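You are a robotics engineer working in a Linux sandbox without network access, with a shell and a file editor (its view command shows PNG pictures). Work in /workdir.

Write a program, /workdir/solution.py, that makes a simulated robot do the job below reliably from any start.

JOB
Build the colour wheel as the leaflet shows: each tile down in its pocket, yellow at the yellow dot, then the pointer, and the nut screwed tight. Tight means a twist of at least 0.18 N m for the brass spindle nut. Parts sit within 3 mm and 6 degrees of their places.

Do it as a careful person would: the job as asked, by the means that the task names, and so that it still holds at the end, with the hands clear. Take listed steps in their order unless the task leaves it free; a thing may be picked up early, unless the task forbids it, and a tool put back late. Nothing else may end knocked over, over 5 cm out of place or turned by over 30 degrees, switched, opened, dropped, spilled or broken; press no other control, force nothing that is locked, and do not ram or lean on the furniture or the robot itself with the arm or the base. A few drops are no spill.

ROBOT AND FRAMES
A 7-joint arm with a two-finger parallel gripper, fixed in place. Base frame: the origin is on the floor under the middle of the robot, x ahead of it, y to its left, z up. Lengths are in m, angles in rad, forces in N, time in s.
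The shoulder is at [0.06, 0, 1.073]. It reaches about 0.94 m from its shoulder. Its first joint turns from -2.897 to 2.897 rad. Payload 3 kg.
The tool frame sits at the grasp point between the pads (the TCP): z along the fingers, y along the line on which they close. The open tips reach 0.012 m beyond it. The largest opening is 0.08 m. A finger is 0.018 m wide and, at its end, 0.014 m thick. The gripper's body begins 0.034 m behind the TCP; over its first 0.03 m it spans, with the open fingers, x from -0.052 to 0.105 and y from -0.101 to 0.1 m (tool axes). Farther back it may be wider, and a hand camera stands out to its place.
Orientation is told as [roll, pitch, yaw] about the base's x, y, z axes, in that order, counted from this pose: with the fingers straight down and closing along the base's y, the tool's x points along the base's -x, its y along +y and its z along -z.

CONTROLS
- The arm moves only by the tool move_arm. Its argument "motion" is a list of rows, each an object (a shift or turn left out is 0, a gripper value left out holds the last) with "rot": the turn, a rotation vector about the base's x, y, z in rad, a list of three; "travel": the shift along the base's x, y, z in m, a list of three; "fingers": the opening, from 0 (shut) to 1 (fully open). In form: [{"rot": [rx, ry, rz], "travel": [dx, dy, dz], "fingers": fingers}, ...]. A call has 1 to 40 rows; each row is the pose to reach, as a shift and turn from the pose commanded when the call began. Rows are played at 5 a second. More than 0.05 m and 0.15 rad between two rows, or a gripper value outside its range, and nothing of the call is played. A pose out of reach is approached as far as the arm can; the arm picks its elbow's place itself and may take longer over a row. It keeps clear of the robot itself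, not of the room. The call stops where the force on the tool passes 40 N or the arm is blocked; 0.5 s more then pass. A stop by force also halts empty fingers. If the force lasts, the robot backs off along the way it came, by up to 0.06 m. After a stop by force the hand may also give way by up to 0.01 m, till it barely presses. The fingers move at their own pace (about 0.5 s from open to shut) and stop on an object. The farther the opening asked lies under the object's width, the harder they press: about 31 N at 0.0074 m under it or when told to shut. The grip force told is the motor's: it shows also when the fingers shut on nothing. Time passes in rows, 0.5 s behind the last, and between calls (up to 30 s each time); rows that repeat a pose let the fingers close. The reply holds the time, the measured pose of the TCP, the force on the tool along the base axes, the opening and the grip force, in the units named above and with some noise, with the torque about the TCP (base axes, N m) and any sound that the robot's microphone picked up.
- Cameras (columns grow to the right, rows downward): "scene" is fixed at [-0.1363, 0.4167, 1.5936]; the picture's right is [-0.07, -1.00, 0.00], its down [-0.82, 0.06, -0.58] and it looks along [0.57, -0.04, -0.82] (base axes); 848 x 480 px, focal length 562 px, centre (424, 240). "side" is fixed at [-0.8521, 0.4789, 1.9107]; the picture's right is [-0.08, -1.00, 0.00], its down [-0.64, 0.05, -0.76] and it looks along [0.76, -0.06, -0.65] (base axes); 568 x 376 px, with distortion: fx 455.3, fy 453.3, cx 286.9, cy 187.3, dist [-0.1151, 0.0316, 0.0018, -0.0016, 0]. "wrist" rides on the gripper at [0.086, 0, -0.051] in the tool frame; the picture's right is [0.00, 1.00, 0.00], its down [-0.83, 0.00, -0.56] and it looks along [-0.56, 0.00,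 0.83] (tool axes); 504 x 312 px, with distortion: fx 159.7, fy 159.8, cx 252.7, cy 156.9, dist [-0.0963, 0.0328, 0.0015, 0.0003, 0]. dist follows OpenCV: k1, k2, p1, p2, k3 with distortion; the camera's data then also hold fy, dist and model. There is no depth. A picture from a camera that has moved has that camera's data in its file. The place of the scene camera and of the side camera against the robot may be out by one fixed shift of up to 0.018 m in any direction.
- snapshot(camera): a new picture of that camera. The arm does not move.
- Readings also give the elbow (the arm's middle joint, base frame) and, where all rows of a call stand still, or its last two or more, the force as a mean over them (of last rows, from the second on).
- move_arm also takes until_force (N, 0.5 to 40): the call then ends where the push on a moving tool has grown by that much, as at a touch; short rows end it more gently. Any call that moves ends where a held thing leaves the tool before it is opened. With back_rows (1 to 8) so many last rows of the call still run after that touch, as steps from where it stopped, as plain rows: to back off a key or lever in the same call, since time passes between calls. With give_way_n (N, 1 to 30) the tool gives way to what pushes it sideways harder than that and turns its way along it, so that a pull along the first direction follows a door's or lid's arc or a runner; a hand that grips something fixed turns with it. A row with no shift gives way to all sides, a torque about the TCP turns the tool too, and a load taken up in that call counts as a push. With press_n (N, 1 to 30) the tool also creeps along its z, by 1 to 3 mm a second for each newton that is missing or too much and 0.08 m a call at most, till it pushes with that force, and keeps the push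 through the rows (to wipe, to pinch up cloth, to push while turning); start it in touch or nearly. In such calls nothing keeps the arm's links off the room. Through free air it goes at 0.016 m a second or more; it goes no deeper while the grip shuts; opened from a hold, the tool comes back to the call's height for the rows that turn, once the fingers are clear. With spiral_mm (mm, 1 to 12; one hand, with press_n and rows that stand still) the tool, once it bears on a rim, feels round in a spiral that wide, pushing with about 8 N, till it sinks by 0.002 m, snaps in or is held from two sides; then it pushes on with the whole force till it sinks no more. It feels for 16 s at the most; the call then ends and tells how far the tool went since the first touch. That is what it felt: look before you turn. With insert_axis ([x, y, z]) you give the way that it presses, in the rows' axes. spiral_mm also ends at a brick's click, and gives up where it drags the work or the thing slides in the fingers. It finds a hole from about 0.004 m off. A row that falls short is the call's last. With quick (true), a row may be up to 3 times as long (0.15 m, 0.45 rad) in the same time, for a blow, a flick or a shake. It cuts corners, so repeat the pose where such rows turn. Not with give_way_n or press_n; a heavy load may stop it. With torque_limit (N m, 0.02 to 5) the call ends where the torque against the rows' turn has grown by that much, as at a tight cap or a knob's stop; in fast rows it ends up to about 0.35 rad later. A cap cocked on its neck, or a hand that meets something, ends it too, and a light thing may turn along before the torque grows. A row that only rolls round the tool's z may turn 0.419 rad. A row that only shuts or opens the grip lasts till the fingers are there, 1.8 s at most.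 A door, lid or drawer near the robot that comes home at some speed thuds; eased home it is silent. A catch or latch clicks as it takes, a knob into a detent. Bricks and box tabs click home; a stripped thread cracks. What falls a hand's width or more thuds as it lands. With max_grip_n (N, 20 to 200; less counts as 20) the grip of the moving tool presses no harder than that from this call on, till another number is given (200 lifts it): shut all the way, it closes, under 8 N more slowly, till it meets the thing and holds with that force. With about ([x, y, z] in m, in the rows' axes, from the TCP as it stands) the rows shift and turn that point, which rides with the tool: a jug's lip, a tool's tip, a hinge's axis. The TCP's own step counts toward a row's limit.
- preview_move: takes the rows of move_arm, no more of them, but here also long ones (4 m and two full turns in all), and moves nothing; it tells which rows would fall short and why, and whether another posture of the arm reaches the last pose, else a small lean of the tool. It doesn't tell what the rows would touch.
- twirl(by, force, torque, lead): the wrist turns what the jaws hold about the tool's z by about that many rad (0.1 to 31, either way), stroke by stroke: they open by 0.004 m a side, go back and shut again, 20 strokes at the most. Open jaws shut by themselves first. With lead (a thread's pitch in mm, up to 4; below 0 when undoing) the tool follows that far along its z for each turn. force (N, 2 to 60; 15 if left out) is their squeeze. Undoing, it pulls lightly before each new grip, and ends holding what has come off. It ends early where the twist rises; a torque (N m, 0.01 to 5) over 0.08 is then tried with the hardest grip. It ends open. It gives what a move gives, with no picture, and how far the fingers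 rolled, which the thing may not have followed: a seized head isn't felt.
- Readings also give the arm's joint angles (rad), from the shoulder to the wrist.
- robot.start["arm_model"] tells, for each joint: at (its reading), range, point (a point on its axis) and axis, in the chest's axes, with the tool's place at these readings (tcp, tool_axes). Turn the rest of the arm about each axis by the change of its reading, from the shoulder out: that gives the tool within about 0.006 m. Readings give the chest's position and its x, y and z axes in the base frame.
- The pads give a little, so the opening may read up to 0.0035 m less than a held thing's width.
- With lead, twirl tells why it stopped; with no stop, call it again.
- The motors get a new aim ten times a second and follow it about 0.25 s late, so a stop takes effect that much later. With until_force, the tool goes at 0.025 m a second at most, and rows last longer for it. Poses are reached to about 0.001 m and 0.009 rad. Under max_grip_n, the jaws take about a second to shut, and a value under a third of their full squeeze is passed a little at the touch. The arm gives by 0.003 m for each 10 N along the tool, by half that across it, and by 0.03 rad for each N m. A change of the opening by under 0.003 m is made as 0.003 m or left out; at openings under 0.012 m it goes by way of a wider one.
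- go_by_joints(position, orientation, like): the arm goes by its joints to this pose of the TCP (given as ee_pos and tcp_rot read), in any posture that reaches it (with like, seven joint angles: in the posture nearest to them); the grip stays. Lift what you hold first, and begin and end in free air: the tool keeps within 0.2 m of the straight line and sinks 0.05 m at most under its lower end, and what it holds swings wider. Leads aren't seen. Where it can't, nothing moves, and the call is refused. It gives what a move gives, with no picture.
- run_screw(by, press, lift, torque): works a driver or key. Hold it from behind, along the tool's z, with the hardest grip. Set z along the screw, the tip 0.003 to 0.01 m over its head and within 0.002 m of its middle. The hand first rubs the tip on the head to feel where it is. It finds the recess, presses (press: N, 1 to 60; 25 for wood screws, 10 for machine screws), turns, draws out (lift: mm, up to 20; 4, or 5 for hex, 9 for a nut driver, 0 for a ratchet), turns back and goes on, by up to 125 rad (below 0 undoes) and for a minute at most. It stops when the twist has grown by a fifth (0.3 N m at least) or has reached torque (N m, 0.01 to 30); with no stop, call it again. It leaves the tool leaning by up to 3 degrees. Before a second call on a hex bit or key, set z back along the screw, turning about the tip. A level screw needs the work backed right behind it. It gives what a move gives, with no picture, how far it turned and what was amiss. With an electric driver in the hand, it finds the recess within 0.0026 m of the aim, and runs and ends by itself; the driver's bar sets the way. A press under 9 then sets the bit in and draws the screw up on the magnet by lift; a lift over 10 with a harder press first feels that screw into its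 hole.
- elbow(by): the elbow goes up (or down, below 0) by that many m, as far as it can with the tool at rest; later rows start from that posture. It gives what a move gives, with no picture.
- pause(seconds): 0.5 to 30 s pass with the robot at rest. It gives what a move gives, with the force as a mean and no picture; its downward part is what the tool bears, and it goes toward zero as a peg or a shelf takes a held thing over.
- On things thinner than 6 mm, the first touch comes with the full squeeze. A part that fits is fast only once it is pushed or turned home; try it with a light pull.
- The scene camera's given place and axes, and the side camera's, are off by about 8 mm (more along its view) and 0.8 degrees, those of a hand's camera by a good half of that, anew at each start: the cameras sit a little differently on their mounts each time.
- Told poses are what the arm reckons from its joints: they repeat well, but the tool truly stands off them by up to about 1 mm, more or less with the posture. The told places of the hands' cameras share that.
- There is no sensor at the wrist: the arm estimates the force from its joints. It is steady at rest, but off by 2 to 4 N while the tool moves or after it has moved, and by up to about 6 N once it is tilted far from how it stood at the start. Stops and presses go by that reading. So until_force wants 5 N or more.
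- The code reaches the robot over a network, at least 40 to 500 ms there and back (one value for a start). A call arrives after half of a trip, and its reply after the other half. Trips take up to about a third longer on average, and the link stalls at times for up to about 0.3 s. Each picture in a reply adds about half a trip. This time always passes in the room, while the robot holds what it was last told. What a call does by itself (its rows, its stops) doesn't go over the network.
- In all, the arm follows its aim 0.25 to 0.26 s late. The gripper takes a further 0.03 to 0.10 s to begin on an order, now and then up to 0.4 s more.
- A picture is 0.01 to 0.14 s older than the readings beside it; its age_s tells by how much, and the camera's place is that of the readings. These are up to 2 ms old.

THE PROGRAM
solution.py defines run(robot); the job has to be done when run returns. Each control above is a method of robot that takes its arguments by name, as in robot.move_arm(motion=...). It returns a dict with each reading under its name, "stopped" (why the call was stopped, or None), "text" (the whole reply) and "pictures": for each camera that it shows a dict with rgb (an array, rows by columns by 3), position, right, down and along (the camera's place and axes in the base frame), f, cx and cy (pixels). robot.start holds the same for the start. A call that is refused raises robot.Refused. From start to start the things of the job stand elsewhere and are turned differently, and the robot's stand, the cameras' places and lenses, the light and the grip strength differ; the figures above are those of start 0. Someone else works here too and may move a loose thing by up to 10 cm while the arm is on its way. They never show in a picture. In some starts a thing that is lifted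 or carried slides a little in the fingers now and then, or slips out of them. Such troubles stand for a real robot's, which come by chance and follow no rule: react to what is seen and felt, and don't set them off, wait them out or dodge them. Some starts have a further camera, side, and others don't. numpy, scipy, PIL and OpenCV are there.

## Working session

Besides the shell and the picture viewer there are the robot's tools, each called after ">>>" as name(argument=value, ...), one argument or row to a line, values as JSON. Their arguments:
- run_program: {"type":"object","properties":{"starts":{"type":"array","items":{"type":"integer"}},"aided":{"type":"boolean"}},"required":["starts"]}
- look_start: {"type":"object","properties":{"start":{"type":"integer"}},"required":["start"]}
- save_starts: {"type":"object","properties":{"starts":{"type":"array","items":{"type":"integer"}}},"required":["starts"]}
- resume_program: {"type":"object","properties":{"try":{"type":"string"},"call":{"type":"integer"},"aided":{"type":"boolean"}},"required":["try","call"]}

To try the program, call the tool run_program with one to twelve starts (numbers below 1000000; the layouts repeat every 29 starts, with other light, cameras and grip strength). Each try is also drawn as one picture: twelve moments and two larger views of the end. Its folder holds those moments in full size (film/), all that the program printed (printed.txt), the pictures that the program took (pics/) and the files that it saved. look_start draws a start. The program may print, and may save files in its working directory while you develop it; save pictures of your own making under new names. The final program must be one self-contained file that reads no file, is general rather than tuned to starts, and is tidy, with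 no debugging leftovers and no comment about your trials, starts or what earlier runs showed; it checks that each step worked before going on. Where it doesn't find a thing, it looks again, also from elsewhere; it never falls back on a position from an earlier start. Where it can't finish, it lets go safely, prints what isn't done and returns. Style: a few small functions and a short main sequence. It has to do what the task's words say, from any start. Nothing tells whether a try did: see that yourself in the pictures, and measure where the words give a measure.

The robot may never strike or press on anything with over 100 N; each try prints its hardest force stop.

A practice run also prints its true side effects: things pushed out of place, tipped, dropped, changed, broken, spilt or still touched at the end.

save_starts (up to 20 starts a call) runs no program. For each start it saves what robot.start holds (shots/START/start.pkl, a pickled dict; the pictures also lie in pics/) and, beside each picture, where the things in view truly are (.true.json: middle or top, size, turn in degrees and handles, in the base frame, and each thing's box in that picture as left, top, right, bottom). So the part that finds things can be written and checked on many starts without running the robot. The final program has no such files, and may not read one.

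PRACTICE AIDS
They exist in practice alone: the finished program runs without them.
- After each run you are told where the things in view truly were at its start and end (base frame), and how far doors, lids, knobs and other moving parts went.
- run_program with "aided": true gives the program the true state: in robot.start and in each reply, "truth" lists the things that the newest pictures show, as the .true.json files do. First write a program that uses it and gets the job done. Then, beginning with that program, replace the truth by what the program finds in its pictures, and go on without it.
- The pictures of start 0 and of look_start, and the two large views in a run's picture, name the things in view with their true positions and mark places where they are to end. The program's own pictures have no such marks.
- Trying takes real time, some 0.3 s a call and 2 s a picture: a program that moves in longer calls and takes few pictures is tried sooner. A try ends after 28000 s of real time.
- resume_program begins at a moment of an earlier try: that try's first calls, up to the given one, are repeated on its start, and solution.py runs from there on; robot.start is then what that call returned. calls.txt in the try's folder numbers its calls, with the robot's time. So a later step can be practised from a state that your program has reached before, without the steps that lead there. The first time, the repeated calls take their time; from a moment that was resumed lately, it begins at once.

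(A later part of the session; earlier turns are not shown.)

>>> run_program(
  starts=[35,38,39,40,41,42,43,44,47,48,49,52],
)

```text
start 35: the program ran to its end; ended at 1733 s after 682 calls; force stops 0; side effects: none; picture: runs/025_start35/film.png
truly, at the start (base frame, m): yellow ring tile middle [0.307, 0.501, 0.754], turned 43.0 degrees; amber ring tile middle [0.489, 0.518, 0.754], turned 119.0 degrees; orange ring tile middle [0.269, 0.443, 0.754], turned -36.0 degrees; vermilion ring tile middle [0.442, 0.473, 0.754], turned -46.0 degrees; red ring tile middle [0.346, 0.75, 0.754], turned 33.0 degrees; magenta ring tile middle [0.358, 0.45, 0.754], turned -43.0 degrees; violet ring tile middle [0.271, 0.65, 0.754], turned -157.0 degrees; indigo ring tile middle [0.335, 0.376, 0.754], turned -40.0 degrees; blue ring tile middle [0.481, 0.74, 0.754], turned -166.0 degrees; teal ring tile middle [0.204, 0.592, 0.754], turned -112.0 degrees; green ring tile middle [0.176, 0.506, 0.754], turned 112.0 degrees; lime ring tile middle [0.397, 0.599, 0.754], turned -21.0 degrees; yellow kite tile middle [0.665, 0.178, 0.754], turned -50.0 degrees; orange triangle tile middle [0.778, 0.106, 0.754], turned -59.0 degrees; red kite tile middle [0.758, 0.231, 0.754], turned -31.0 degrees; violet triangle tile middle [0.691, -0.027, 0.754], turned -169.0 degrees
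truly, at the end (base frame, m): yellow ring tile middle [0.61, 0.387, 0.776], turned -48.0 degrees; amber ring tile middle [0.632, 0.344, 0.776], turned -78.0 degrees; orange ring tile middle [0.63, 0.297, 0.776], turned -108.0 degrees; vermilion ring tile middle [0.604, 0.257, 0.776], turned -138.0 degrees; red ring tile middle [0.562, 0.235, 0.776], turned -168.0 degrees; magenta ring tile middle [0.514, 0.237, 0.776], turned 161.0 degrees; violet ring tile middle [0.474, 0.264, 0.776], turned 132.0 degrees; indigo ring tile middle [0.452, 0.306, 0.776], turned 102.0 degrees; blue ring tile middle [0.455, 0.353, 0.776], turned 72.0 degrees; teal ring tile middle [0.481, 0.393, 0.776], turned 42.0 degrees; green ring tile middle [0.523, 0.415, 0.776], turned 12.0 degrees; lime ring tile middle [0.571, 0.413, 0.776], turned -19.0 degrees; yellow kite tile middle [0.569, 0.35, 0.776], turned -48.0 degrees; orange triangle tile middle [0.593, 0.309, 0.776], turned -108.0 degrees; red kite tile middle [0.55, 0.29, 0.776], turned -168.0 degrees; violet triangle tile middle [0.503, 0.29, 0.776], turned 132.0 degrees
the red ring tile does not seem to sit right; trying again
the red ring tile does not seem to sit right; trying again
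the blue ring tile does not seem to sit right; trying again
the blue ring tile does not seem to sit right; trying again
the blue ring tile does not seem to sit right; trying again
the red ring tile does not seem to sit right; trying again
the vermilion ring tile has moved; trying again
The colour wheel is built and the nut is tight.

start 38: the program ran to its end; ended at 967 s after 450 calls; force stops 0; side effects: none; picture: runs/025_start38/film.png
truly, at the start (base frame, m): yellow ring tile middle [0.199, 0.535, 0.754], turned -44.0 degrees; amber ring tile middle [0.35, 0.576, 0.754], turned -40.0 degrees; orange ring tile middle [0.153, 0.474, 0.754], turned -47.0 degrees; vermilion ring tile middle [0.324, 0.501, 0.754], turned -68.0 degrees; red ring tile middle [0.281, 0.801, 0.754], turned -22.0 degrees; magenta ring tile middle [0.276, 0.45, 0.754], turned -29.0 degrees; violet ring tile middle [0.171, 0.711, 0.754], turned -3.0 degrees; indigo ring tile middle [0.196, 0.415, 0.754], turned -47.0 degrees; blue ring tile middle [0.419, 0.743, 0.754], turned 37.0 degrees; teal ring tile middle [0.087, 0.542, 0.754], turned -47.0 degrees; green ring tile middle [0.034, 0.599, 0.754], turned 152.0 degrees; lime ring tile middle [0.223, 0.61, 0.754], turned 156.0 degrees; yellow kite tile middle [0.565, 0.217, 0.754], turned -84.0 degrees; orange triangle tile middle [0.677, 0.161, 0.754], turned -24.0 degrees; red kite tile middle [0.633, 0.292, 0.754], turned -35.0 degrees; violet triangle tile middle [0.653, 0.026, 0.754], turned -117.0 degrees
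truly, at the end (base frame, m): yellow ring tile middle [0.501, 0.43, 0.776], turned -45.0 degrees; amber ring tile middle [0.525, 0.389, 0.776], turned -75.0 degrees; orange ring tile middle [0.526, 0.341, 0.776], turned -105.0 degrees; vermilion ring tile middle [0.502, 0.3, 0.776], turned -134.0 degrees; red ring tile middle [0.461, 0.275, 0.776], turned -164.0 degrees; magenta ring tile middle [0.414, 0.274, 0.776], turned 166.0 degrees; violet ring tile middle [0.372, 0.298, 0.776], turned 135.0 degrees; indigo ring tile middle [0.348, 0.339, 0.776], turned 105.0 degrees; blue ring tile middle [0.348, 0.387, 0.776], turned 76.0 degrees; teal ring tile middle [0.371, 0.428, 0.776], turned 46.0 degrees; green ring tile middle [0.413, 0.452, 0.776], turned 15.0 degrees; lime ring tile middle [0.461, 0.453, 0.776], turned -14.0 degrees; yellow kite tile middle [0.462, 0.39, 0.776], turned -45.0 degrees; orange triangle tile middle [0.488, 0.351, 0.776], turned -104.0 degrees; red kite tile middle [0.447, 0.33, 0.776], turned -164.0 degrees; violet triangle tile middle [0.4, 0.327, 0.776], turned 135.0 degrees
the yellow kite tile does not seem to sit right; trying again
The colour wheel is built and the nut is tight.

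start 39: the program ran to its end; ended at 2884 s after 1078 calls; force stops 0; side effects: none; picture: runs/025_start39/film.png
truly, at the start (base frame, m): yellow ring tile middle [0.225, 0.541, 0.754], turned -133.0 degrees; amber ring tile middle [0.402, 0.538, 0.754], turned -41.0 degrees; orange ring tile middle [0.183, 0.421, 0.754], turned 110.0 degrees; vermilion ring tile middle [0.362, 0.49, 0.754], turned -61.0 degrees; red ring tile middle [0.454, 0.782, 0.754], turned -148.0 degrees; magenta ring tile middle [0.286, 0.468, 0.754], turned -63.0 degrees; violet ring tile middle [0.307, 0.697, 0.754], turned 109.0 degrees; indigo ring tile middle [0.261, 0.367, 0.754], turned -92.0 degrees; blue ring tile middle [0.42, 0.671, 0.754], turned -25.0 degrees; teal ring tile middle [0.203, 0.631, 0.754], turned 64.0 degrees; green ring tile middle [0.133, 0.499, 0.754], turned -103.0 degrees; lime ring tile middle [0.298, 0.578, 0.754], turned 62.0 degrees; yellow kite tile middle [0.594, 0.169, 0.754], turned -64.0 degrees; orange triangle tile middle [0.707, 0.115, 0.754], turned -43.0 degrees; red kite tile middle [0.653, 0.249, 0.754], turned -57.0 degrees; violet triangle tile middle [0.582, 0.022, 0.754], turned 14.0 degrees
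truly, at the end (base frame, m): yellow ring tile middle [0.539, 0.393, 0.776], turned -45.0 degrees; amber ring tile middle [0.402, 0.538, 0.754], turned -41.0 degrees; orange ring tile middle [0.562, 0.303, 0.776], turned -105.0 degrees; vermilion ring tile middle [0.362, 0.49, 0.754], turned -61.0 degrees; red ring tile middle [0.497, 0.238, 0.776], turned -165.0 degrees; magenta ring tile middle [0.286, 0.468, 0.754], turned -63.0 degrees; violet ring tile middle [0.408, 0.263, 0.779], turned 133.0 degrees; indigo ring tile middle [0.261, 0.367, 0.754], turned -92.0 degrees; blue ring tile middle [0.384, 0.352, 0.776], turned 74.0 degrees; teal ring tile middle [0.203, 0.631, 0.754], turned 64.0 degrees; green ring tile middle [0.45, 0.417, 0.776], turned 14.0 degrees; lime ring tile middle [0.298, 0.578, 0.754], turned 62.0 degrees; yellow kite tile middle [0.499, 0.353, 0.776], turned -46.0 degrees; orange triangle tile middle [0.525, 0.314, 0.776], turned -105.0 degrees; red kite tile middle [0.483, 0.293, 0.776], turned -165.0 degrees; violet triangle tile middle [0.436, 0.29, 0.776], turned 134.0 degrees
the orange triangle tile does not seem to sit right; trying again
the violet triangle tile does not seem to sit right; trying again
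the violet ring tile does not seem to sit right; trying again
the violet ring tile was not found; trying again
the violet ring tile was not found; trying again
the violet ring tile was not found; trying again
the violet ring tile was not found; trying again
the violet ring tile was not found; trying again
the violet ring tile was not found; trying again
the violet ring tile was not found; trying again
the violet ring tile was not found; trying again
the violet ring tile was not found; trying again
the violet ring tile was not found; trying again
the violet ring tile was not found; trying again
the violet ring tile was not found; trying again
the violet ring tile was not found; trying again
the violet ring tile was not found; trying again
the violet ring tile was not found; trying again
the violet ring tile was not found; trying again
the violet ring tile was not found; trying again
the violet ring tile was not found; trying again
the violet ring tile was not found; trying again
Stopping: the violet ring tile could not be put in its place
Not done: violet ring tile, amber ring tile, vermilion ring tile, magenta ring tile, indigo ring tile, teal ring tile, lime ring tile, pointer, nut

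start 40: the program ran to its end; ended at 1096 s after 486 calls; force stops 0; side effects: none; picture: runs/025_start40/film.png
truly, at the start (base frame, m): yellow ring tile middle [0.611, 0.265, 0.754], turned -84.0 degrees; amber ring tile middle [0.882, 0.282, 0.754], turned -32.0 degrees; orange ring tile middle [0.539, 0.318, 0.754], turned -68.0 degrees; vermilion ring tile middle [0.7, 0.197, 0.754], turned -128.0 degrees; red ring tile middle [0.854, 0.376, 0.754], turned -84.0 degrees; magenta ring tile middle [0.624, 0.182, 0.754], turned -97.0 degrees; violet ring tile middle [0.72, 0.421, 0.754], turned -30.0 degrees; indigo ring tile middle [0.533, 0.217, 0.754], turned -71.0 degrees; blue ring tile middle [0.764, 0.326, 0.754], turned -93.0 degrees; teal ring tile middle [0.618, 0.373, 0.754], turned -64.0 degrees; green ring tile middle [0.539, 0.399, 0.754], turned -136.0 degrees; lime ring tile middle [0.698, 0.31, 0.754], turned -98.0 degrees; yellow kite tile middle [0.642, -0.208, 0.754], turned 158.0 degrees; orange triangle tile middle [0.695, -0.316, 0.754], turned -90.0 degrees; red kite tile middle [0.735, -0.208, 0.754], turned -105.0 degrees; violet triangle tile middle [0.554, -0.317, 0.754], turned -93.0 degrees
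truly, at the end (base frame, m): yellow ring tile middle [0.755, -0.005, 0.776], turned -91.0 degrees; amber ring tile middle [0.742, -0.05, 0.776], turned -121.0 degrees; orange ring tile middle [0.708, -0.083, 0.776], turned -151.0 degrees; vermilion ring tile middle [0.661, -0.095, 0.776], turned 179.0 degrees; red ring tile middle [0.616, -0.082, 0.776], turned 149.0 degrees; magenta ring tile middle [0.583, -0.048, 0.776], turned 119.0 degrees; violet ring tile middle [0.571, -0.002, 0.776], turned 89.0 degrees; indigo ring tile middle [0.584, 0.044, 0.776], turned 59.0 degrees; blue ring tile middle [0.618, 0.077, 0.776], turned 29.0 degrees; teal ring tile middle [0.664, 0.089, 0.776], turned 0.0 degrees; green ring tile middle [0.711, 0.076, 0.776], turned -31.0 degrees; lime ring tile middle [0.744, 0.042, 0.776], turned -60.0 degrees; yellow kite tile middle [0.699, -0.004, 0.776], turned -91.0 degrees; orange triangle tile middle [0.689, -0.049, 0.776], turned -150.0 degrees; red kite tile middle [0.645, -0.034, 0.776], turned 149.0 degrees; violet triangle tile middle [0.61, -0.003, 0.776], turned 89.0 degrees
the blue kite tile has moved; trying again
the blue kite tile has moved; trying again
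the magenta ring tile does not seem to sit right; trying again
the teal ring tile does not seem to sit right; trying again
The colour wheel is built and the nut is tight.

start 41: the program ran to its end; ended at 1245 s after 552 calls; force stops 0; side effects: none; picture: runs/025_start41/film.png
truly, at the start (base frame, m): yellow ring tile middle [0.348, 0.533, 0.754], turned -139.0 degrees; amber ring tile middle [0.497, 0.585, 0.754], turned -50.0 degrees; orange ring tile middle [0.279, 0.486, 0.754], turned 66.0 degrees; vermilion ring tile middle [0.443, 0.534, 0.754], turned -52.0 degrees; red ring tile middle [0.408, 0.786, 0.754], turned -65.0 degrees; magenta ring tile middle [0.408, 0.461, 0.754], turned -34.0 degrees; violet ring tile middle [0.315, 0.676, 0.754], turned 58.0 degrees; indigo ring tile middle [0.326, 0.424, 0.754], turned -51.0 degrees; blue ring tile middle [0.517, 0.701, 0.754], turned -134.0 degrees; teal ring tile middle [0.244, 0.55, 0.754], turned -43.0 degrees; green ring tile middle [0.224, 0.644, 0.754], turned -75.0 degrees; lime ring tile middle [0.435, 0.644, 0.754], turned -84.0 degrees; yellow kite tile middle [0.672, 0.222, 0.754], turned -42.0 degrees; orange triangle tile middle [0.786, 0.163, 0.754], turned -43.0 degrees; red kite tile middle [0.742, 0.277, 0.754], turned -45.0 degrees; violet triangle tile middle [0.716, 0.022, 0.754], turned -31.0 degrees
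truly, at the end (base frame, m): yellow ring tile middle [0.644, 0.432, 0.776], turned -45.0 degrees; amber ring tile middle [0.668, 0.391, 0.776], turned -75.0 degrees; orange ring tile middle [0.668, 0.343, 0.776], turned -105.0 degrees; vermilion ring tile middle [0.644, 0.302, 0.776], turned -135.0 degrees; red ring tile middle [0.602, 0.278, 0.776], turned -165.0 degrees; magenta ring tile middle [0.555, 0.279, 0.776], turned 165.0 degrees; violet ring tile middle [0.514, 0.302, 0.776], turned 134.0 degrees; indigo ring tile middle [0.491, 0.344, 0.776], turned 105.0 degrees; blue ring tile middle [0.491, 0.392, 0.776], turned 75.0 degrees; teal ring tile middle [0.515, 0.432, 0.776], turned 45.0 degrees; green ring tile middle [0.555, 0.456, 0.776], turned 15.0 degrees; lime ring tile middle [0.603, 0.457, 0.776], turned -15.0 degrees; yellow kite tile middle [0.605, 0.393, 0.776], turned -45.0 degrees; orange triangle tile middle [0.63, 0.353, 0.776], turned -105.0 degrees; red kite tile middle [0.589, 0.332, 0.776], turned -165.0 degrees; violet triangle tile middle [0.542, 0.33, 0.776], turned 135.0 degrees
the arm did not get there (stopped in row 4: the held thing left the tool; the commanded pose is now the measured one); trying again
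the green triangle tile has moved; trying again
the arm did not get there (stopped in row 3: the held thing left the tool; the commanded pose is now the measured one); trying again
the arm did not get there (stopped in row 3: the held thing left the tool; the commanded pose is now the measured one); trying again
the arm did not get there (stopped in row 4: the held thing left the tool; the commanded pose is now the measured one); trying again
the arm did not get there (stopped in row 7: the held thing left the tool; the commanded pose is now the measured one); trying again
The colour wheel is built and the nut is tight.

start 42: the program ran to its end; ended at 1920 s after 744 calls; force stops 0; side effects: none; picture: runs/025_start42/film.png
truly, at the start (base frame, m): yellow ring tile middle [0.185, 0.531, 0.754], turned -48.0 degrees; amber ring tile middle [0.369, 0.581, 0.754], turned -36.0 degrees; orange ring tile middle [0.108, 0.503, 0.754], turned 57.0 degrees; vermilion ring tile middle [0.309, 0.54, 0.754], turned 27.0 degrees; red ring tile middle [0.357, 0.822, 0.754], turned -10.0 degrees; magenta ring tile middle [0.283, 0.464, 0.754], turned -50.0 degrees; violet ring tile middle [0.221, 0.765, 0.754], turned -127.0 degrees; indigo ring tile middle [0.225, 0.41, 0.754], turned 3.0 degrees; blue ring tile middle [0.306, 0.737, 0.754], turned 22.0 degrees; teal ring tile middle [0.178, 0.677, 0.754], turned -127.0 degrees; green ring tile middle [0.075, 0.625, 0.754], turned 120.0 degrees; lime ring tile middle [0.243, 0.608, 0.754], turned -122.0 degrees; yellow kite tile middle [0.549, 0.237, 0.754], turned -52.0 degrees; orange triangle tile middle [0.693, 0.146, 0.754], turned -23.0 degrees; red kite tile middle [0.651, 0.235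, 0.754], turned -45.0 degrees; violet triangle tile middle [0.591, 0.018, 0.754], turned -75.0 degrees
truly, at the end (base frame, m): yellow ring tile middle [0.507, 0.421, 0.776], turned -52.0 degrees; amber ring tile middle [0.526, 0.377, 0.776], turned -82.0 degrees; orange ring tile middle [0.52, 0.33, 0.776], turned -112.0 degrees; vermilion ring tile middle [0.492, 0.292, 0.776], turned -142.0 degrees; red ring tile middle [0.448, 0.273, 0.776], turned -172.0 degrees; magenta ring tile middle [0.401, 0.279, 0.776], turned 158.0 degrees; violet ring tile middle [0.363, 0.307, 0.776], turned 128.0 degrees; indigo ring tile middle [0.344, 0.35, 0.776], turned 98.0 degrees; blue ring tile middle [0.35, 0.398, 0.776], turned 68.0 degrees; teal ring tile middle [0.378, 0.436, 0.776], turned 38.0 degrees; green ring tile middle [0.422, 0.455, 0.776], turned 8.0 degrees; lime ring tile middle [0.469, 0.449, 0.776], turned -22.0 degrees; yellow kite tile middle [0.463, 0.387, 0.776], turned -52.0 degrees; orange triangle tile middle [0.484, 0.345, 0.776], turned -112.0 degrees; red kite tile middle [0.44, 0.329, 0.776], turned -172.0 degrees; violet triangle tile middle [0.393, 0.331, 0.776], turned 129.0 degrees
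the blue kite tile has moved; trying again
the red ring tile has moved; trying again
the arm did not get there (stopped in row 3: the held thing left the tool; the commanded pose is now the measured one); trying again
the nut has not gone home; trying again
the nut has not gone home; trying again
the violet triangle tile does not seem to sit right
the green triangle tile does not seem to sit right
the yellow ring tile does not seem to sit right
the red ring tile does not seem to sit right
the blue ring tile does not seem to sit right
the pointer does not seem to sit right
the blue kite tile does not seem to sit right
the green triangle tile does not seem to sit right
the blue kite tile does not seem to sit right
The colour wheel is built and the nut is tight.

start 43: the program ran to its end; ended at 902 s after 450 calls; force stops 0; side effects: none; picture: runs/025_start43/film.png
truly, at the start (base frame, m): yellow ring tile middle [0.247, 0.422, 0.754], turned -53.0 degrees; amber ring tile middle [0.388, 0.464, 0.754], turned -45.0 degrees; orange ring tile middle [0.18, 0.358, 0.754], turned -41.0 degrees; vermilion ring tile middle [0.362, 0.412, 0.754], turned -49.0 degrees; red ring tile middle [0.423, 0.652, 0.754], turned -24.0 degrees; magenta ring tile middle [0.305, 0.359, 0.754], turned 42.0 degrees; violet ring tile middle [0.195, 0.594, 0.754], turned 64.0 degrees; indigo ring tile middle [0.253, 0.291, 0.754], turned 105.0 degrees; blue ring tile middle [0.365, 0.573, 0.754], turned 108.0 degrees; teal ring tile middle [0.156, 0.499, 0.754], turned -89.0 degrees; green ring tile middle [0.122, 0.422, 0.754], turned 130.0 degrees; lime ring tile middle [0.245, 0.528, 0.754], turned -132.0 degrees; yellow kite tile middle [0.596, 0.095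, 0.754], turned -16.0 degrees; orange triangle tile middle [0.698, 0.037, 0.754], turned -49.0 degrees; red kite tile middle [0.661, 0.153, 0.754], turned -56.0 degrees; violet triangle tile middle [0.601, -0.053, 0.754], turned -44.0 degrees
truly, at the end (base frame, m): yellow ring tile middle [0.539, 0.326, 0.776], turned -45.0 degrees; amber ring tile middle [0.562, 0.285, 0.776], turned -75.0 degrees; orange ring tile middle [0.562, 0.237, 0.776], turned -105.0 degrees; vermilion ring tile middle [0.537, 0.196, 0.776], turned -135.0 degrees; red ring tile middle [0.497, 0.172, 0.776], turned -165.0 degrees; magenta ring tile middle [0.449, 0.173, 0.776], turned 165.0 degrees; violet ring tile middle [0.407, 0.197, 0.776], turned 134.0 degrees; indigo ring tile middle [0.384, 0.238, 0.776], turned 104.0 degrees; blue ring tile middle [0.384, 0.285, 0.776], turned 75.0 degrees; teal ring tile middle [0.408, 0.327, 0.776], turned 45.0 degrees; green ring tile middle [0.45, 0.35, 0.776], turned 15.0 degrees; lime ring tile middle [0.498, 0.35, 0.776], turned -15.0 degrees; yellow kite tile middle [0.498, 0.287, 0.776], turned -45.0 degrees; orange triangle tile middle [0.524, 0.247, 0.776], turned -105.0 degrees; red kite tile middle [0.482, 0.226, 0.776], turned -165.0 degrees; violet triangle tile middle [0.435, 0.224, 0.776], turned 135.0 degrees
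the magenta ring tile does not seem to sit right; trying again
The colour wheel is built and the nut is tight.

start 44: the program ran to its end; ended at 1149 s after 480 calls; force stops 0; side effects: none; picture: runs/025_start44/film.png
truly, at the start (base frame, m): yellow ring tile middle [0.638, 0.216, 0.754], turned -94.0 degrees; amber ring tile middle [0.768, 0.116, 0.754], turned -82.0 degrees; orange ring tile middle [0.535, 0.224, 0.754], turned -73.0 degrees; vermilion ring tile middle [0.697, 0.127, 0.754], turned -97.0 degrees; red ring tile middle [0.841, 0.412, 0.754], turned 179.0 degrees; magenta ring tile middle [0.61, 0.123, 0.754], turned -110.0 degrees; violet ring tile middle [0.78, 0.239, 0.754], turned -94.0 degrees; indigo ring tile middle [0.534, 0.134, 0.754], turned -177.0 degrees; blue ring tile middle [0.875, 0.215, 0.754], turned 17.0 degrees; teal ring tile middle [0.676, 0.306, 0.754], turned 148.0 degrees; green ring tile middle [0.563, 0.329, 0.754], turned 161.0 degrees; lime ring tile middle [0.705, 0.206, 0.754], turned -115.0 degrees; yellow kite tile middle [0.653, -0.226, 0.754], turned -76.0 degrees; orange triangle tile middle [0.669, -0.328, 0.754], turned -98.0 degrees; red kite tile middle [0.761, -0.215, 0.754], turned 2.0 degrees; violet triangle tile middle [0.533, -0.366, 0.754], turned -106.0 degrees
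truly, at the end (base frame, m): yellow ring tile middle [0.761, -0.053, 0.776], turned -90.0 degrees; amber ring tile middle [0.748, -0.099, 0.776], turned -121.0 degrees; orange ring tile middle [0.714, -0.132, 0.776], turned -151.0 degrees; vermilion ring tile middle [0.668, -0.145, 0.776], turned -180.0 degrees; red ring tile middle [0.622, -0.132, 0.776], turned 150.0 degrees; magenta ring tile middle [0.589, -0.098, 0.776], turned 120.0 degrees; violet ring tile middle [0.577, -0.052, 0.776], turned 89.0 degrees; indigo ring tile middle [0.59, -0.006, 0.776], turned 59.0 degrees; blue ring tile middle [0.624, 0.028, 0.776], turned 30.0 degrees; teal ring tile middle [0.67, 0.04, 0.776], turned -1.0 degrees; green ring tile middle [0.716, 0.027, 0.776], turned -31.0 degrees; lime ring tile middle [0.749, -0.007, 0.776], turned -60.0 degrees; yellow kite tile middle [0.705, -0.053, 0.776], turned -91.0 degrees; orange triangle tile middle [0.695, -0.099, 0.776], turned -151.0 degrees; red kite tile middle [0.651, -0.083, 0.776], turned 149.0 degrees; violet triangle tile middle [0.616, -0.052, 0.776], turned 89.0 degrees
the blue ring tile is no longer where it was; trying again
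the teal ring tile has moved; trying again
The colour wheel is built and the nut is tight.

start 47: the program ran to its end; ended at 855 s after 418 calls; force stops 0; side effects: none; picture: runs/025_start47/film.png
truly, at the start (base frame, m): yellow ring tile middle [0.235, 0.495, 0.754], turned -60.0 degrees; amber ring tile middle [0.403, 0.526, 0.754], turned -38.0 degrees; orange ring tile middle [0.15, 0.465, 0.754], turned 123.0 degrees; vermilion ring tile middle [0.362, 0.482, 0.754], turned -49.0 degrees; red ring tile middle [0.387, 0.754, 0.754], turned 79.0 degrees; magenta ring tile middle [0.293, 0.436, 0.754], turned -86.0 degrees; violet ring tile middle [0.239, 0.731, 0.754], turned -48.0 degrees; indigo ring tile middle [0.219, 0.374, 0.754], turned -101.0 degrees; blue ring tile middle [0.336, 0.625, 0.754], turned 88.0 degrees; teal ring tile middle [0.164, 0.62, 0.754], turned 11.0 degrees; green ring tile middle [0.1, 0.527, 0.754], turned 155.0 degrees; lime ring tile middle [0.281, 0.554, 0.754], turned -43.0 degrees; yellow kite tile middle [0.613, 0.19, 0.754], turned -29.0 degrees; orange triangle tile middle [0.702, 0.106, 0.754], turned -48.0 degrees; red kite tile middle [0.659, 0.278, 0.754], turned -123.0 degrees; violet triangle tile middle [0.587, 0.031, 0.754], turned -69.0 degrees
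truly, at the end (base frame, m): yellow ring tile middle [0.539, 0.396, 0.776], turned -45.0 degrees; amber ring tile middle [0.563, 0.355, 0.776], turned -75.0 degrees; orange ring tile middle [0.563, 0.308, 0.776], turned -105.0 degrees; vermilion ring tile middle [0.539, 0.267, 0.776], turned -135.0 degrees; red ring tile middle [0.498, 0.243, 0.776], turned -165.0 degrees; magenta ring tile middle [0.449, 0.242, 0.776], turned 165.0 degrees; violet ring tile middle [0.409, 0.266, 0.776], turned 135.0 degrees; indigo ring tile middle [0.385, 0.307, 0.776], turned 105.0 degrees; blue ring tile middle [0.385, 0.355, 0.776], turned 75.0 degrees; teal ring tile middle [0.409, 0.396, 0.776], turned 45.0 degrees; green ring tile middle [0.45, 0.421, 0.776], turned 15.0 degrees; lime ring tile middle [0.497, 0.421, 0.776], turned -15.0 degrees; yellow kite tile middle [0.499, 0.357, 0.776], turned -44.0 degrees; orange triangle tile middle [0.525, 0.318, 0.776], turned -105.0 degrees; red kite tile middle [0.483, 0.296, 0.776], turned -165.0 degrees; violet triangle tile middle [0.436, 0.294, 0.776], turned 135.0 degrees
The colour wheel is built and the nut is tight.

start 48: the program ran to its end; ended at 842 s after 432 calls; force stops 0; side effects: none; picture: runs/025_start48/film.png
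truly, at the start (base frame, m): yellow ring tile middle [0.227, 0.422, 0.754], turned -44.0 degrees; amber ring tile middle [0.426, 0.45, 0.754], turned -165.0 degrees; orange ring tile middle [0.187, 0.365, 0.754], turned -94.0 degrees; vermilion ring tile middle [0.361, 0.414, 0.754], turned -49.0 degrees; red ring tile middle [0.444, 0.647, 0.754], turned 122.0 degrees; magenta ring tile middle [0.315, 0.354, 0.754], turned -65.0 degrees; violet ring tile middle [0.197, 0.631, 0.754], turned -66.0 degrees; indigo ring tile middle [0.254, 0.294, 0.754], turned -35.0 degrees; blue ring tile middle [0.403, 0.555, 0.754], turned -23.0 degrees; teal ring tile middle [0.15, 0.499, 0.754], turned -73.0 degrees; green ring tile middle [0.09, 0.444, 0.754], turned 154.0 degrees; lime ring tile middle [0.301, 0.497, 0.754], turned -35.0 degrees; yellow kite tile middle [0.58, 0.117, 0.754], turned 38.0 degrees; orange triangle tile middle [0.726, 0.029, 0.754], turned -54.0 degrees; red kite tile middle [0.669, 0.169, 0.754], turned 142.0 degrees; violet triangle tile middle [0.629, -0.082, 0.754], turned -51.0 degrees
truly, at the end (base frame, m): yellow ring tile middle [0.538, 0.326, 0.776], turned -45.0 degrees; amber ring tile middle [0.561, 0.285, 0.776], turned -75.0 degrees; orange ring tile middle [0.562, 0.237, 0.776], turned -105.0 degrees; vermilion ring tile middle [0.538, 0.196, 0.776], turned -135.0 degrees; red ring tile middle [0.496, 0.172, 0.776], turned -165.0 degrees; magenta ring tile middle [0.449, 0.171, 0.776], turned 165.0 degrees; violet ring tile middle [0.408, 0.195, 0.776], turned 135.0 degrees; indigo ring tile middle [0.384, 0.237, 0.776], turned 105.0 degrees; blue ring tile middle [0.384, 0.284, 0.776], turned 75.0 degrees; teal ring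 tile middle [0.408, 0.326, 0.776], turned 45.0 degrees; green ring tile middle [0.449, 0.35, 0.776], turned 15.0 degrees; lime ring tile middle [0.496, 0.35, 0.776], turned -15.0 degrees; yellow kite tile middle [0.498, 0.285, 0.776], turned -45.0 degrees; orange triangle tile middle [0.524, 0.246, 0.776], turned -105.0 degrees; red kite tile middle [0.482, 0.226, 0.776], turned -165.0 degrees; violet triangle tile middle [0.436, 0.222, 0.776], turned 136.0 degrees
The colour wheel is built and the nut is tight.

start 49: the program ran to its end; ended at 1113 s after 447 calls; force stops 0; side effects: none; picture: runs/025_start49/film.png
truly, at the start (base frame, m): yellow ring tile middle [0.229, 0.543, 0.754], turned -27.0 degrees; amber ring tile middle [0.403, 0.614, 0.754], turned -37.0 degrees; orange ring tile middle [0.158, 0.501, 0.754], turned -99.0 degrees; vermilion ring tile middle [0.351, 0.554, 0.754], turned -47.0 degrees; red ring tile middle [0.261, 0.78, 0.754], turned 114.0 degrees; magenta ring tile middle [0.308, 0.484, 0.754], turned 158.0 degrees; violet ring tile middle [0.115, 0.68, 0.754], turned -114.0 degrees; indigo ring tile middle [0.251, 0.429, 0.754], turned -37.0 degrees; blue ring tile middle [0.342, 0.681, 0.754], turned 156.0 degrees; teal ring tile middle [0.252, 0.659, 0.754], turned 53.0 degrees; green ring tile middle [0.082, 0.595, 0.754], turned 63.0 degrees; lime ring tile middle [0.306, 0.614, 0.754], turned -41.0 degrees; yellow kite tile middle [0.606, 0.278, 0.754], turned -34.0 degrees; orange triangle tile middle [0.669, 0.204, 0.754], turned -63.0 degrees; red kite tile middle [0.662, 0.34, 0.754], turned -73.0 degrees; violet triangle tile middle [0.559, 0.074, 0.754], turned 137.0 degrees
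truly, at the end (base frame, m): yellow ring tile middle [0.541, 0.457, 0.776], turned -49.0 degrees; amber ring tile middle [0.562, 0.414, 0.776], turned -79.0 degrees; orange ring tile middle [0.558, 0.367, 0.776], turned -109.0 degrees; vermilion ring tile middle [0.532, 0.327, 0.776], turned -139.0 degrees; red ring tile middle [0.489, 0.307, 0.776], turned -169.0 degrees; magenta ring tile middle [0.442, 0.31, 0.776], turned 161.0 degrees; violet ring tile middle [0.403, 0.337, 0.776], turned 131.0 degrees; indigo ring tile middle [0.382, 0.38, 0.776], turned 101.0 degrees; blue ring tile middle [0.385, 0.427, 0.776], turned 71.0 degrees; teal ring tile middle [0.412, 0.466, 0.776], turned 41.0 degrees; green ring tile middle [0.455, 0.487, 0.776], turned 11.0 degrees; lime ring tile middle [0.502, 0.484, 0.776], turned -19.0 degrees; yellow kite tile middle [0.499, 0.421, 0.776], turned -49.0 degrees; orange triangle tile middle [0.522, 0.38, 0.776], turned -109.0 degrees; red kite tile middle [0.479, 0.362, 0.776], turned -169.0 degrees; violet triangle tile middle [0.432, 0.363, 0.776], turned 131.0 degrees
the blue kite tile has moved; trying again
the blue kite tile has moved; trying again
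the arm did not get there (stopped in row 4: the held thing left the tool; the commanded pose is now the measured one); trying again
The colour wheel is built and the nut is tight.

start 52: the program ran to its end; ended at 886 s after 442 calls; force stops 0; side effects: none; picture: runs/025_start52/film.png
truly, at the start (base frame, m): yellow ring tile middle [0.36, 0.445, 0.754], turned -41.0 degrees; amber ring tile middle [0.501, 0.503, 0.754], turned -27.0 degrees; orange ring tile middle [0.284, 0.401, 0.754], turned -28.0 degrees; vermilion ring tile middle [0.467, 0.446, 0.754], turned -47.0 degrees; red ring tile middle [0.507, 0.729, 0.754], turned -118.0 degrees; magenta ring tile middle [0.42, 0.381, 0.754], turned -58.0 degrees; violet ring tile middle [0.302, 0.661, 0.754], turned -88.0 degrees; indigo ring tile middle [0.347, 0.354, 0.754], turned -146.0 degrees; blue ring tile middle [0.449, 0.566, 0.754], turned -134.0 degrees; teal ring tile middle [0.289, 0.556, 0.754], turned 82.0 degrees; green ring tile middle [0.221, 0.472, 0.754], turned -58.0 degrees; lime ring tile middle [0.379, 0.509, 0.754], turned -47.0 degrees; yellow kite tile middle [0.692, 0.149, 0.754], turned -32.0 degrees; orange triangle tile middle [0.825, 0.107, 0.754], turned -51.0 degrees; red kite tile middle [0.768, 0.236, 0.754], turned -33.0 degrees; violet triangle tile middle [0.731, -0.064, 0.754], turned -23.0 degrees
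truly, at the end (base frame, m): yellow ring tile middle [0.644, 0.362, 0.776], turned -45.0 degrees; amber ring tile middle [0.668, 0.321, 0.776], turned -76.0 degrees; orange ring tile middle [0.668, 0.273, 0.776], turned -105.0 degrees; vermilion ring tile middle [0.644, 0.232, 0.776], turned -135.0 degrees; red ring tile middle [0.603, 0.208, 0.776], turned -165.0 degrees; magenta ring tile middle [0.555, 0.208, 0.776], turned 165.0 degrees; violet ring tile middle [0.514, 0.232, 0.776], turned 135.0 degrees; indigo ring tile middle [0.49, 0.273, 0.776], turned 104.0 degrees; blue ring tile middle [0.49, 0.321, 0.776], turned 75.0 degrees; teal ring tile middle [0.514, 0.362, 0.776], turned 45.0 degrees; green ring tile middle [0.556, 0.386, 0.776], turned 15.0 degrees; lime ring tile middle [0.603, 0.386, 0.776], turned -16.0 degrees; yellow kite tile middle [0.605, 0.323, 0.776], turned -45.0 degrees; orange triangle tile middle [0.63, 0.284, 0.776], turned -105.0 degrees; red kite tile middle [0.588, 0.262, 0.776], turned -165.0 degrees; violet triangle tile middle [0.542, 0.26, 0.776], turned 135.0 degrees
The colour wheel is built and the nut is tight.
```

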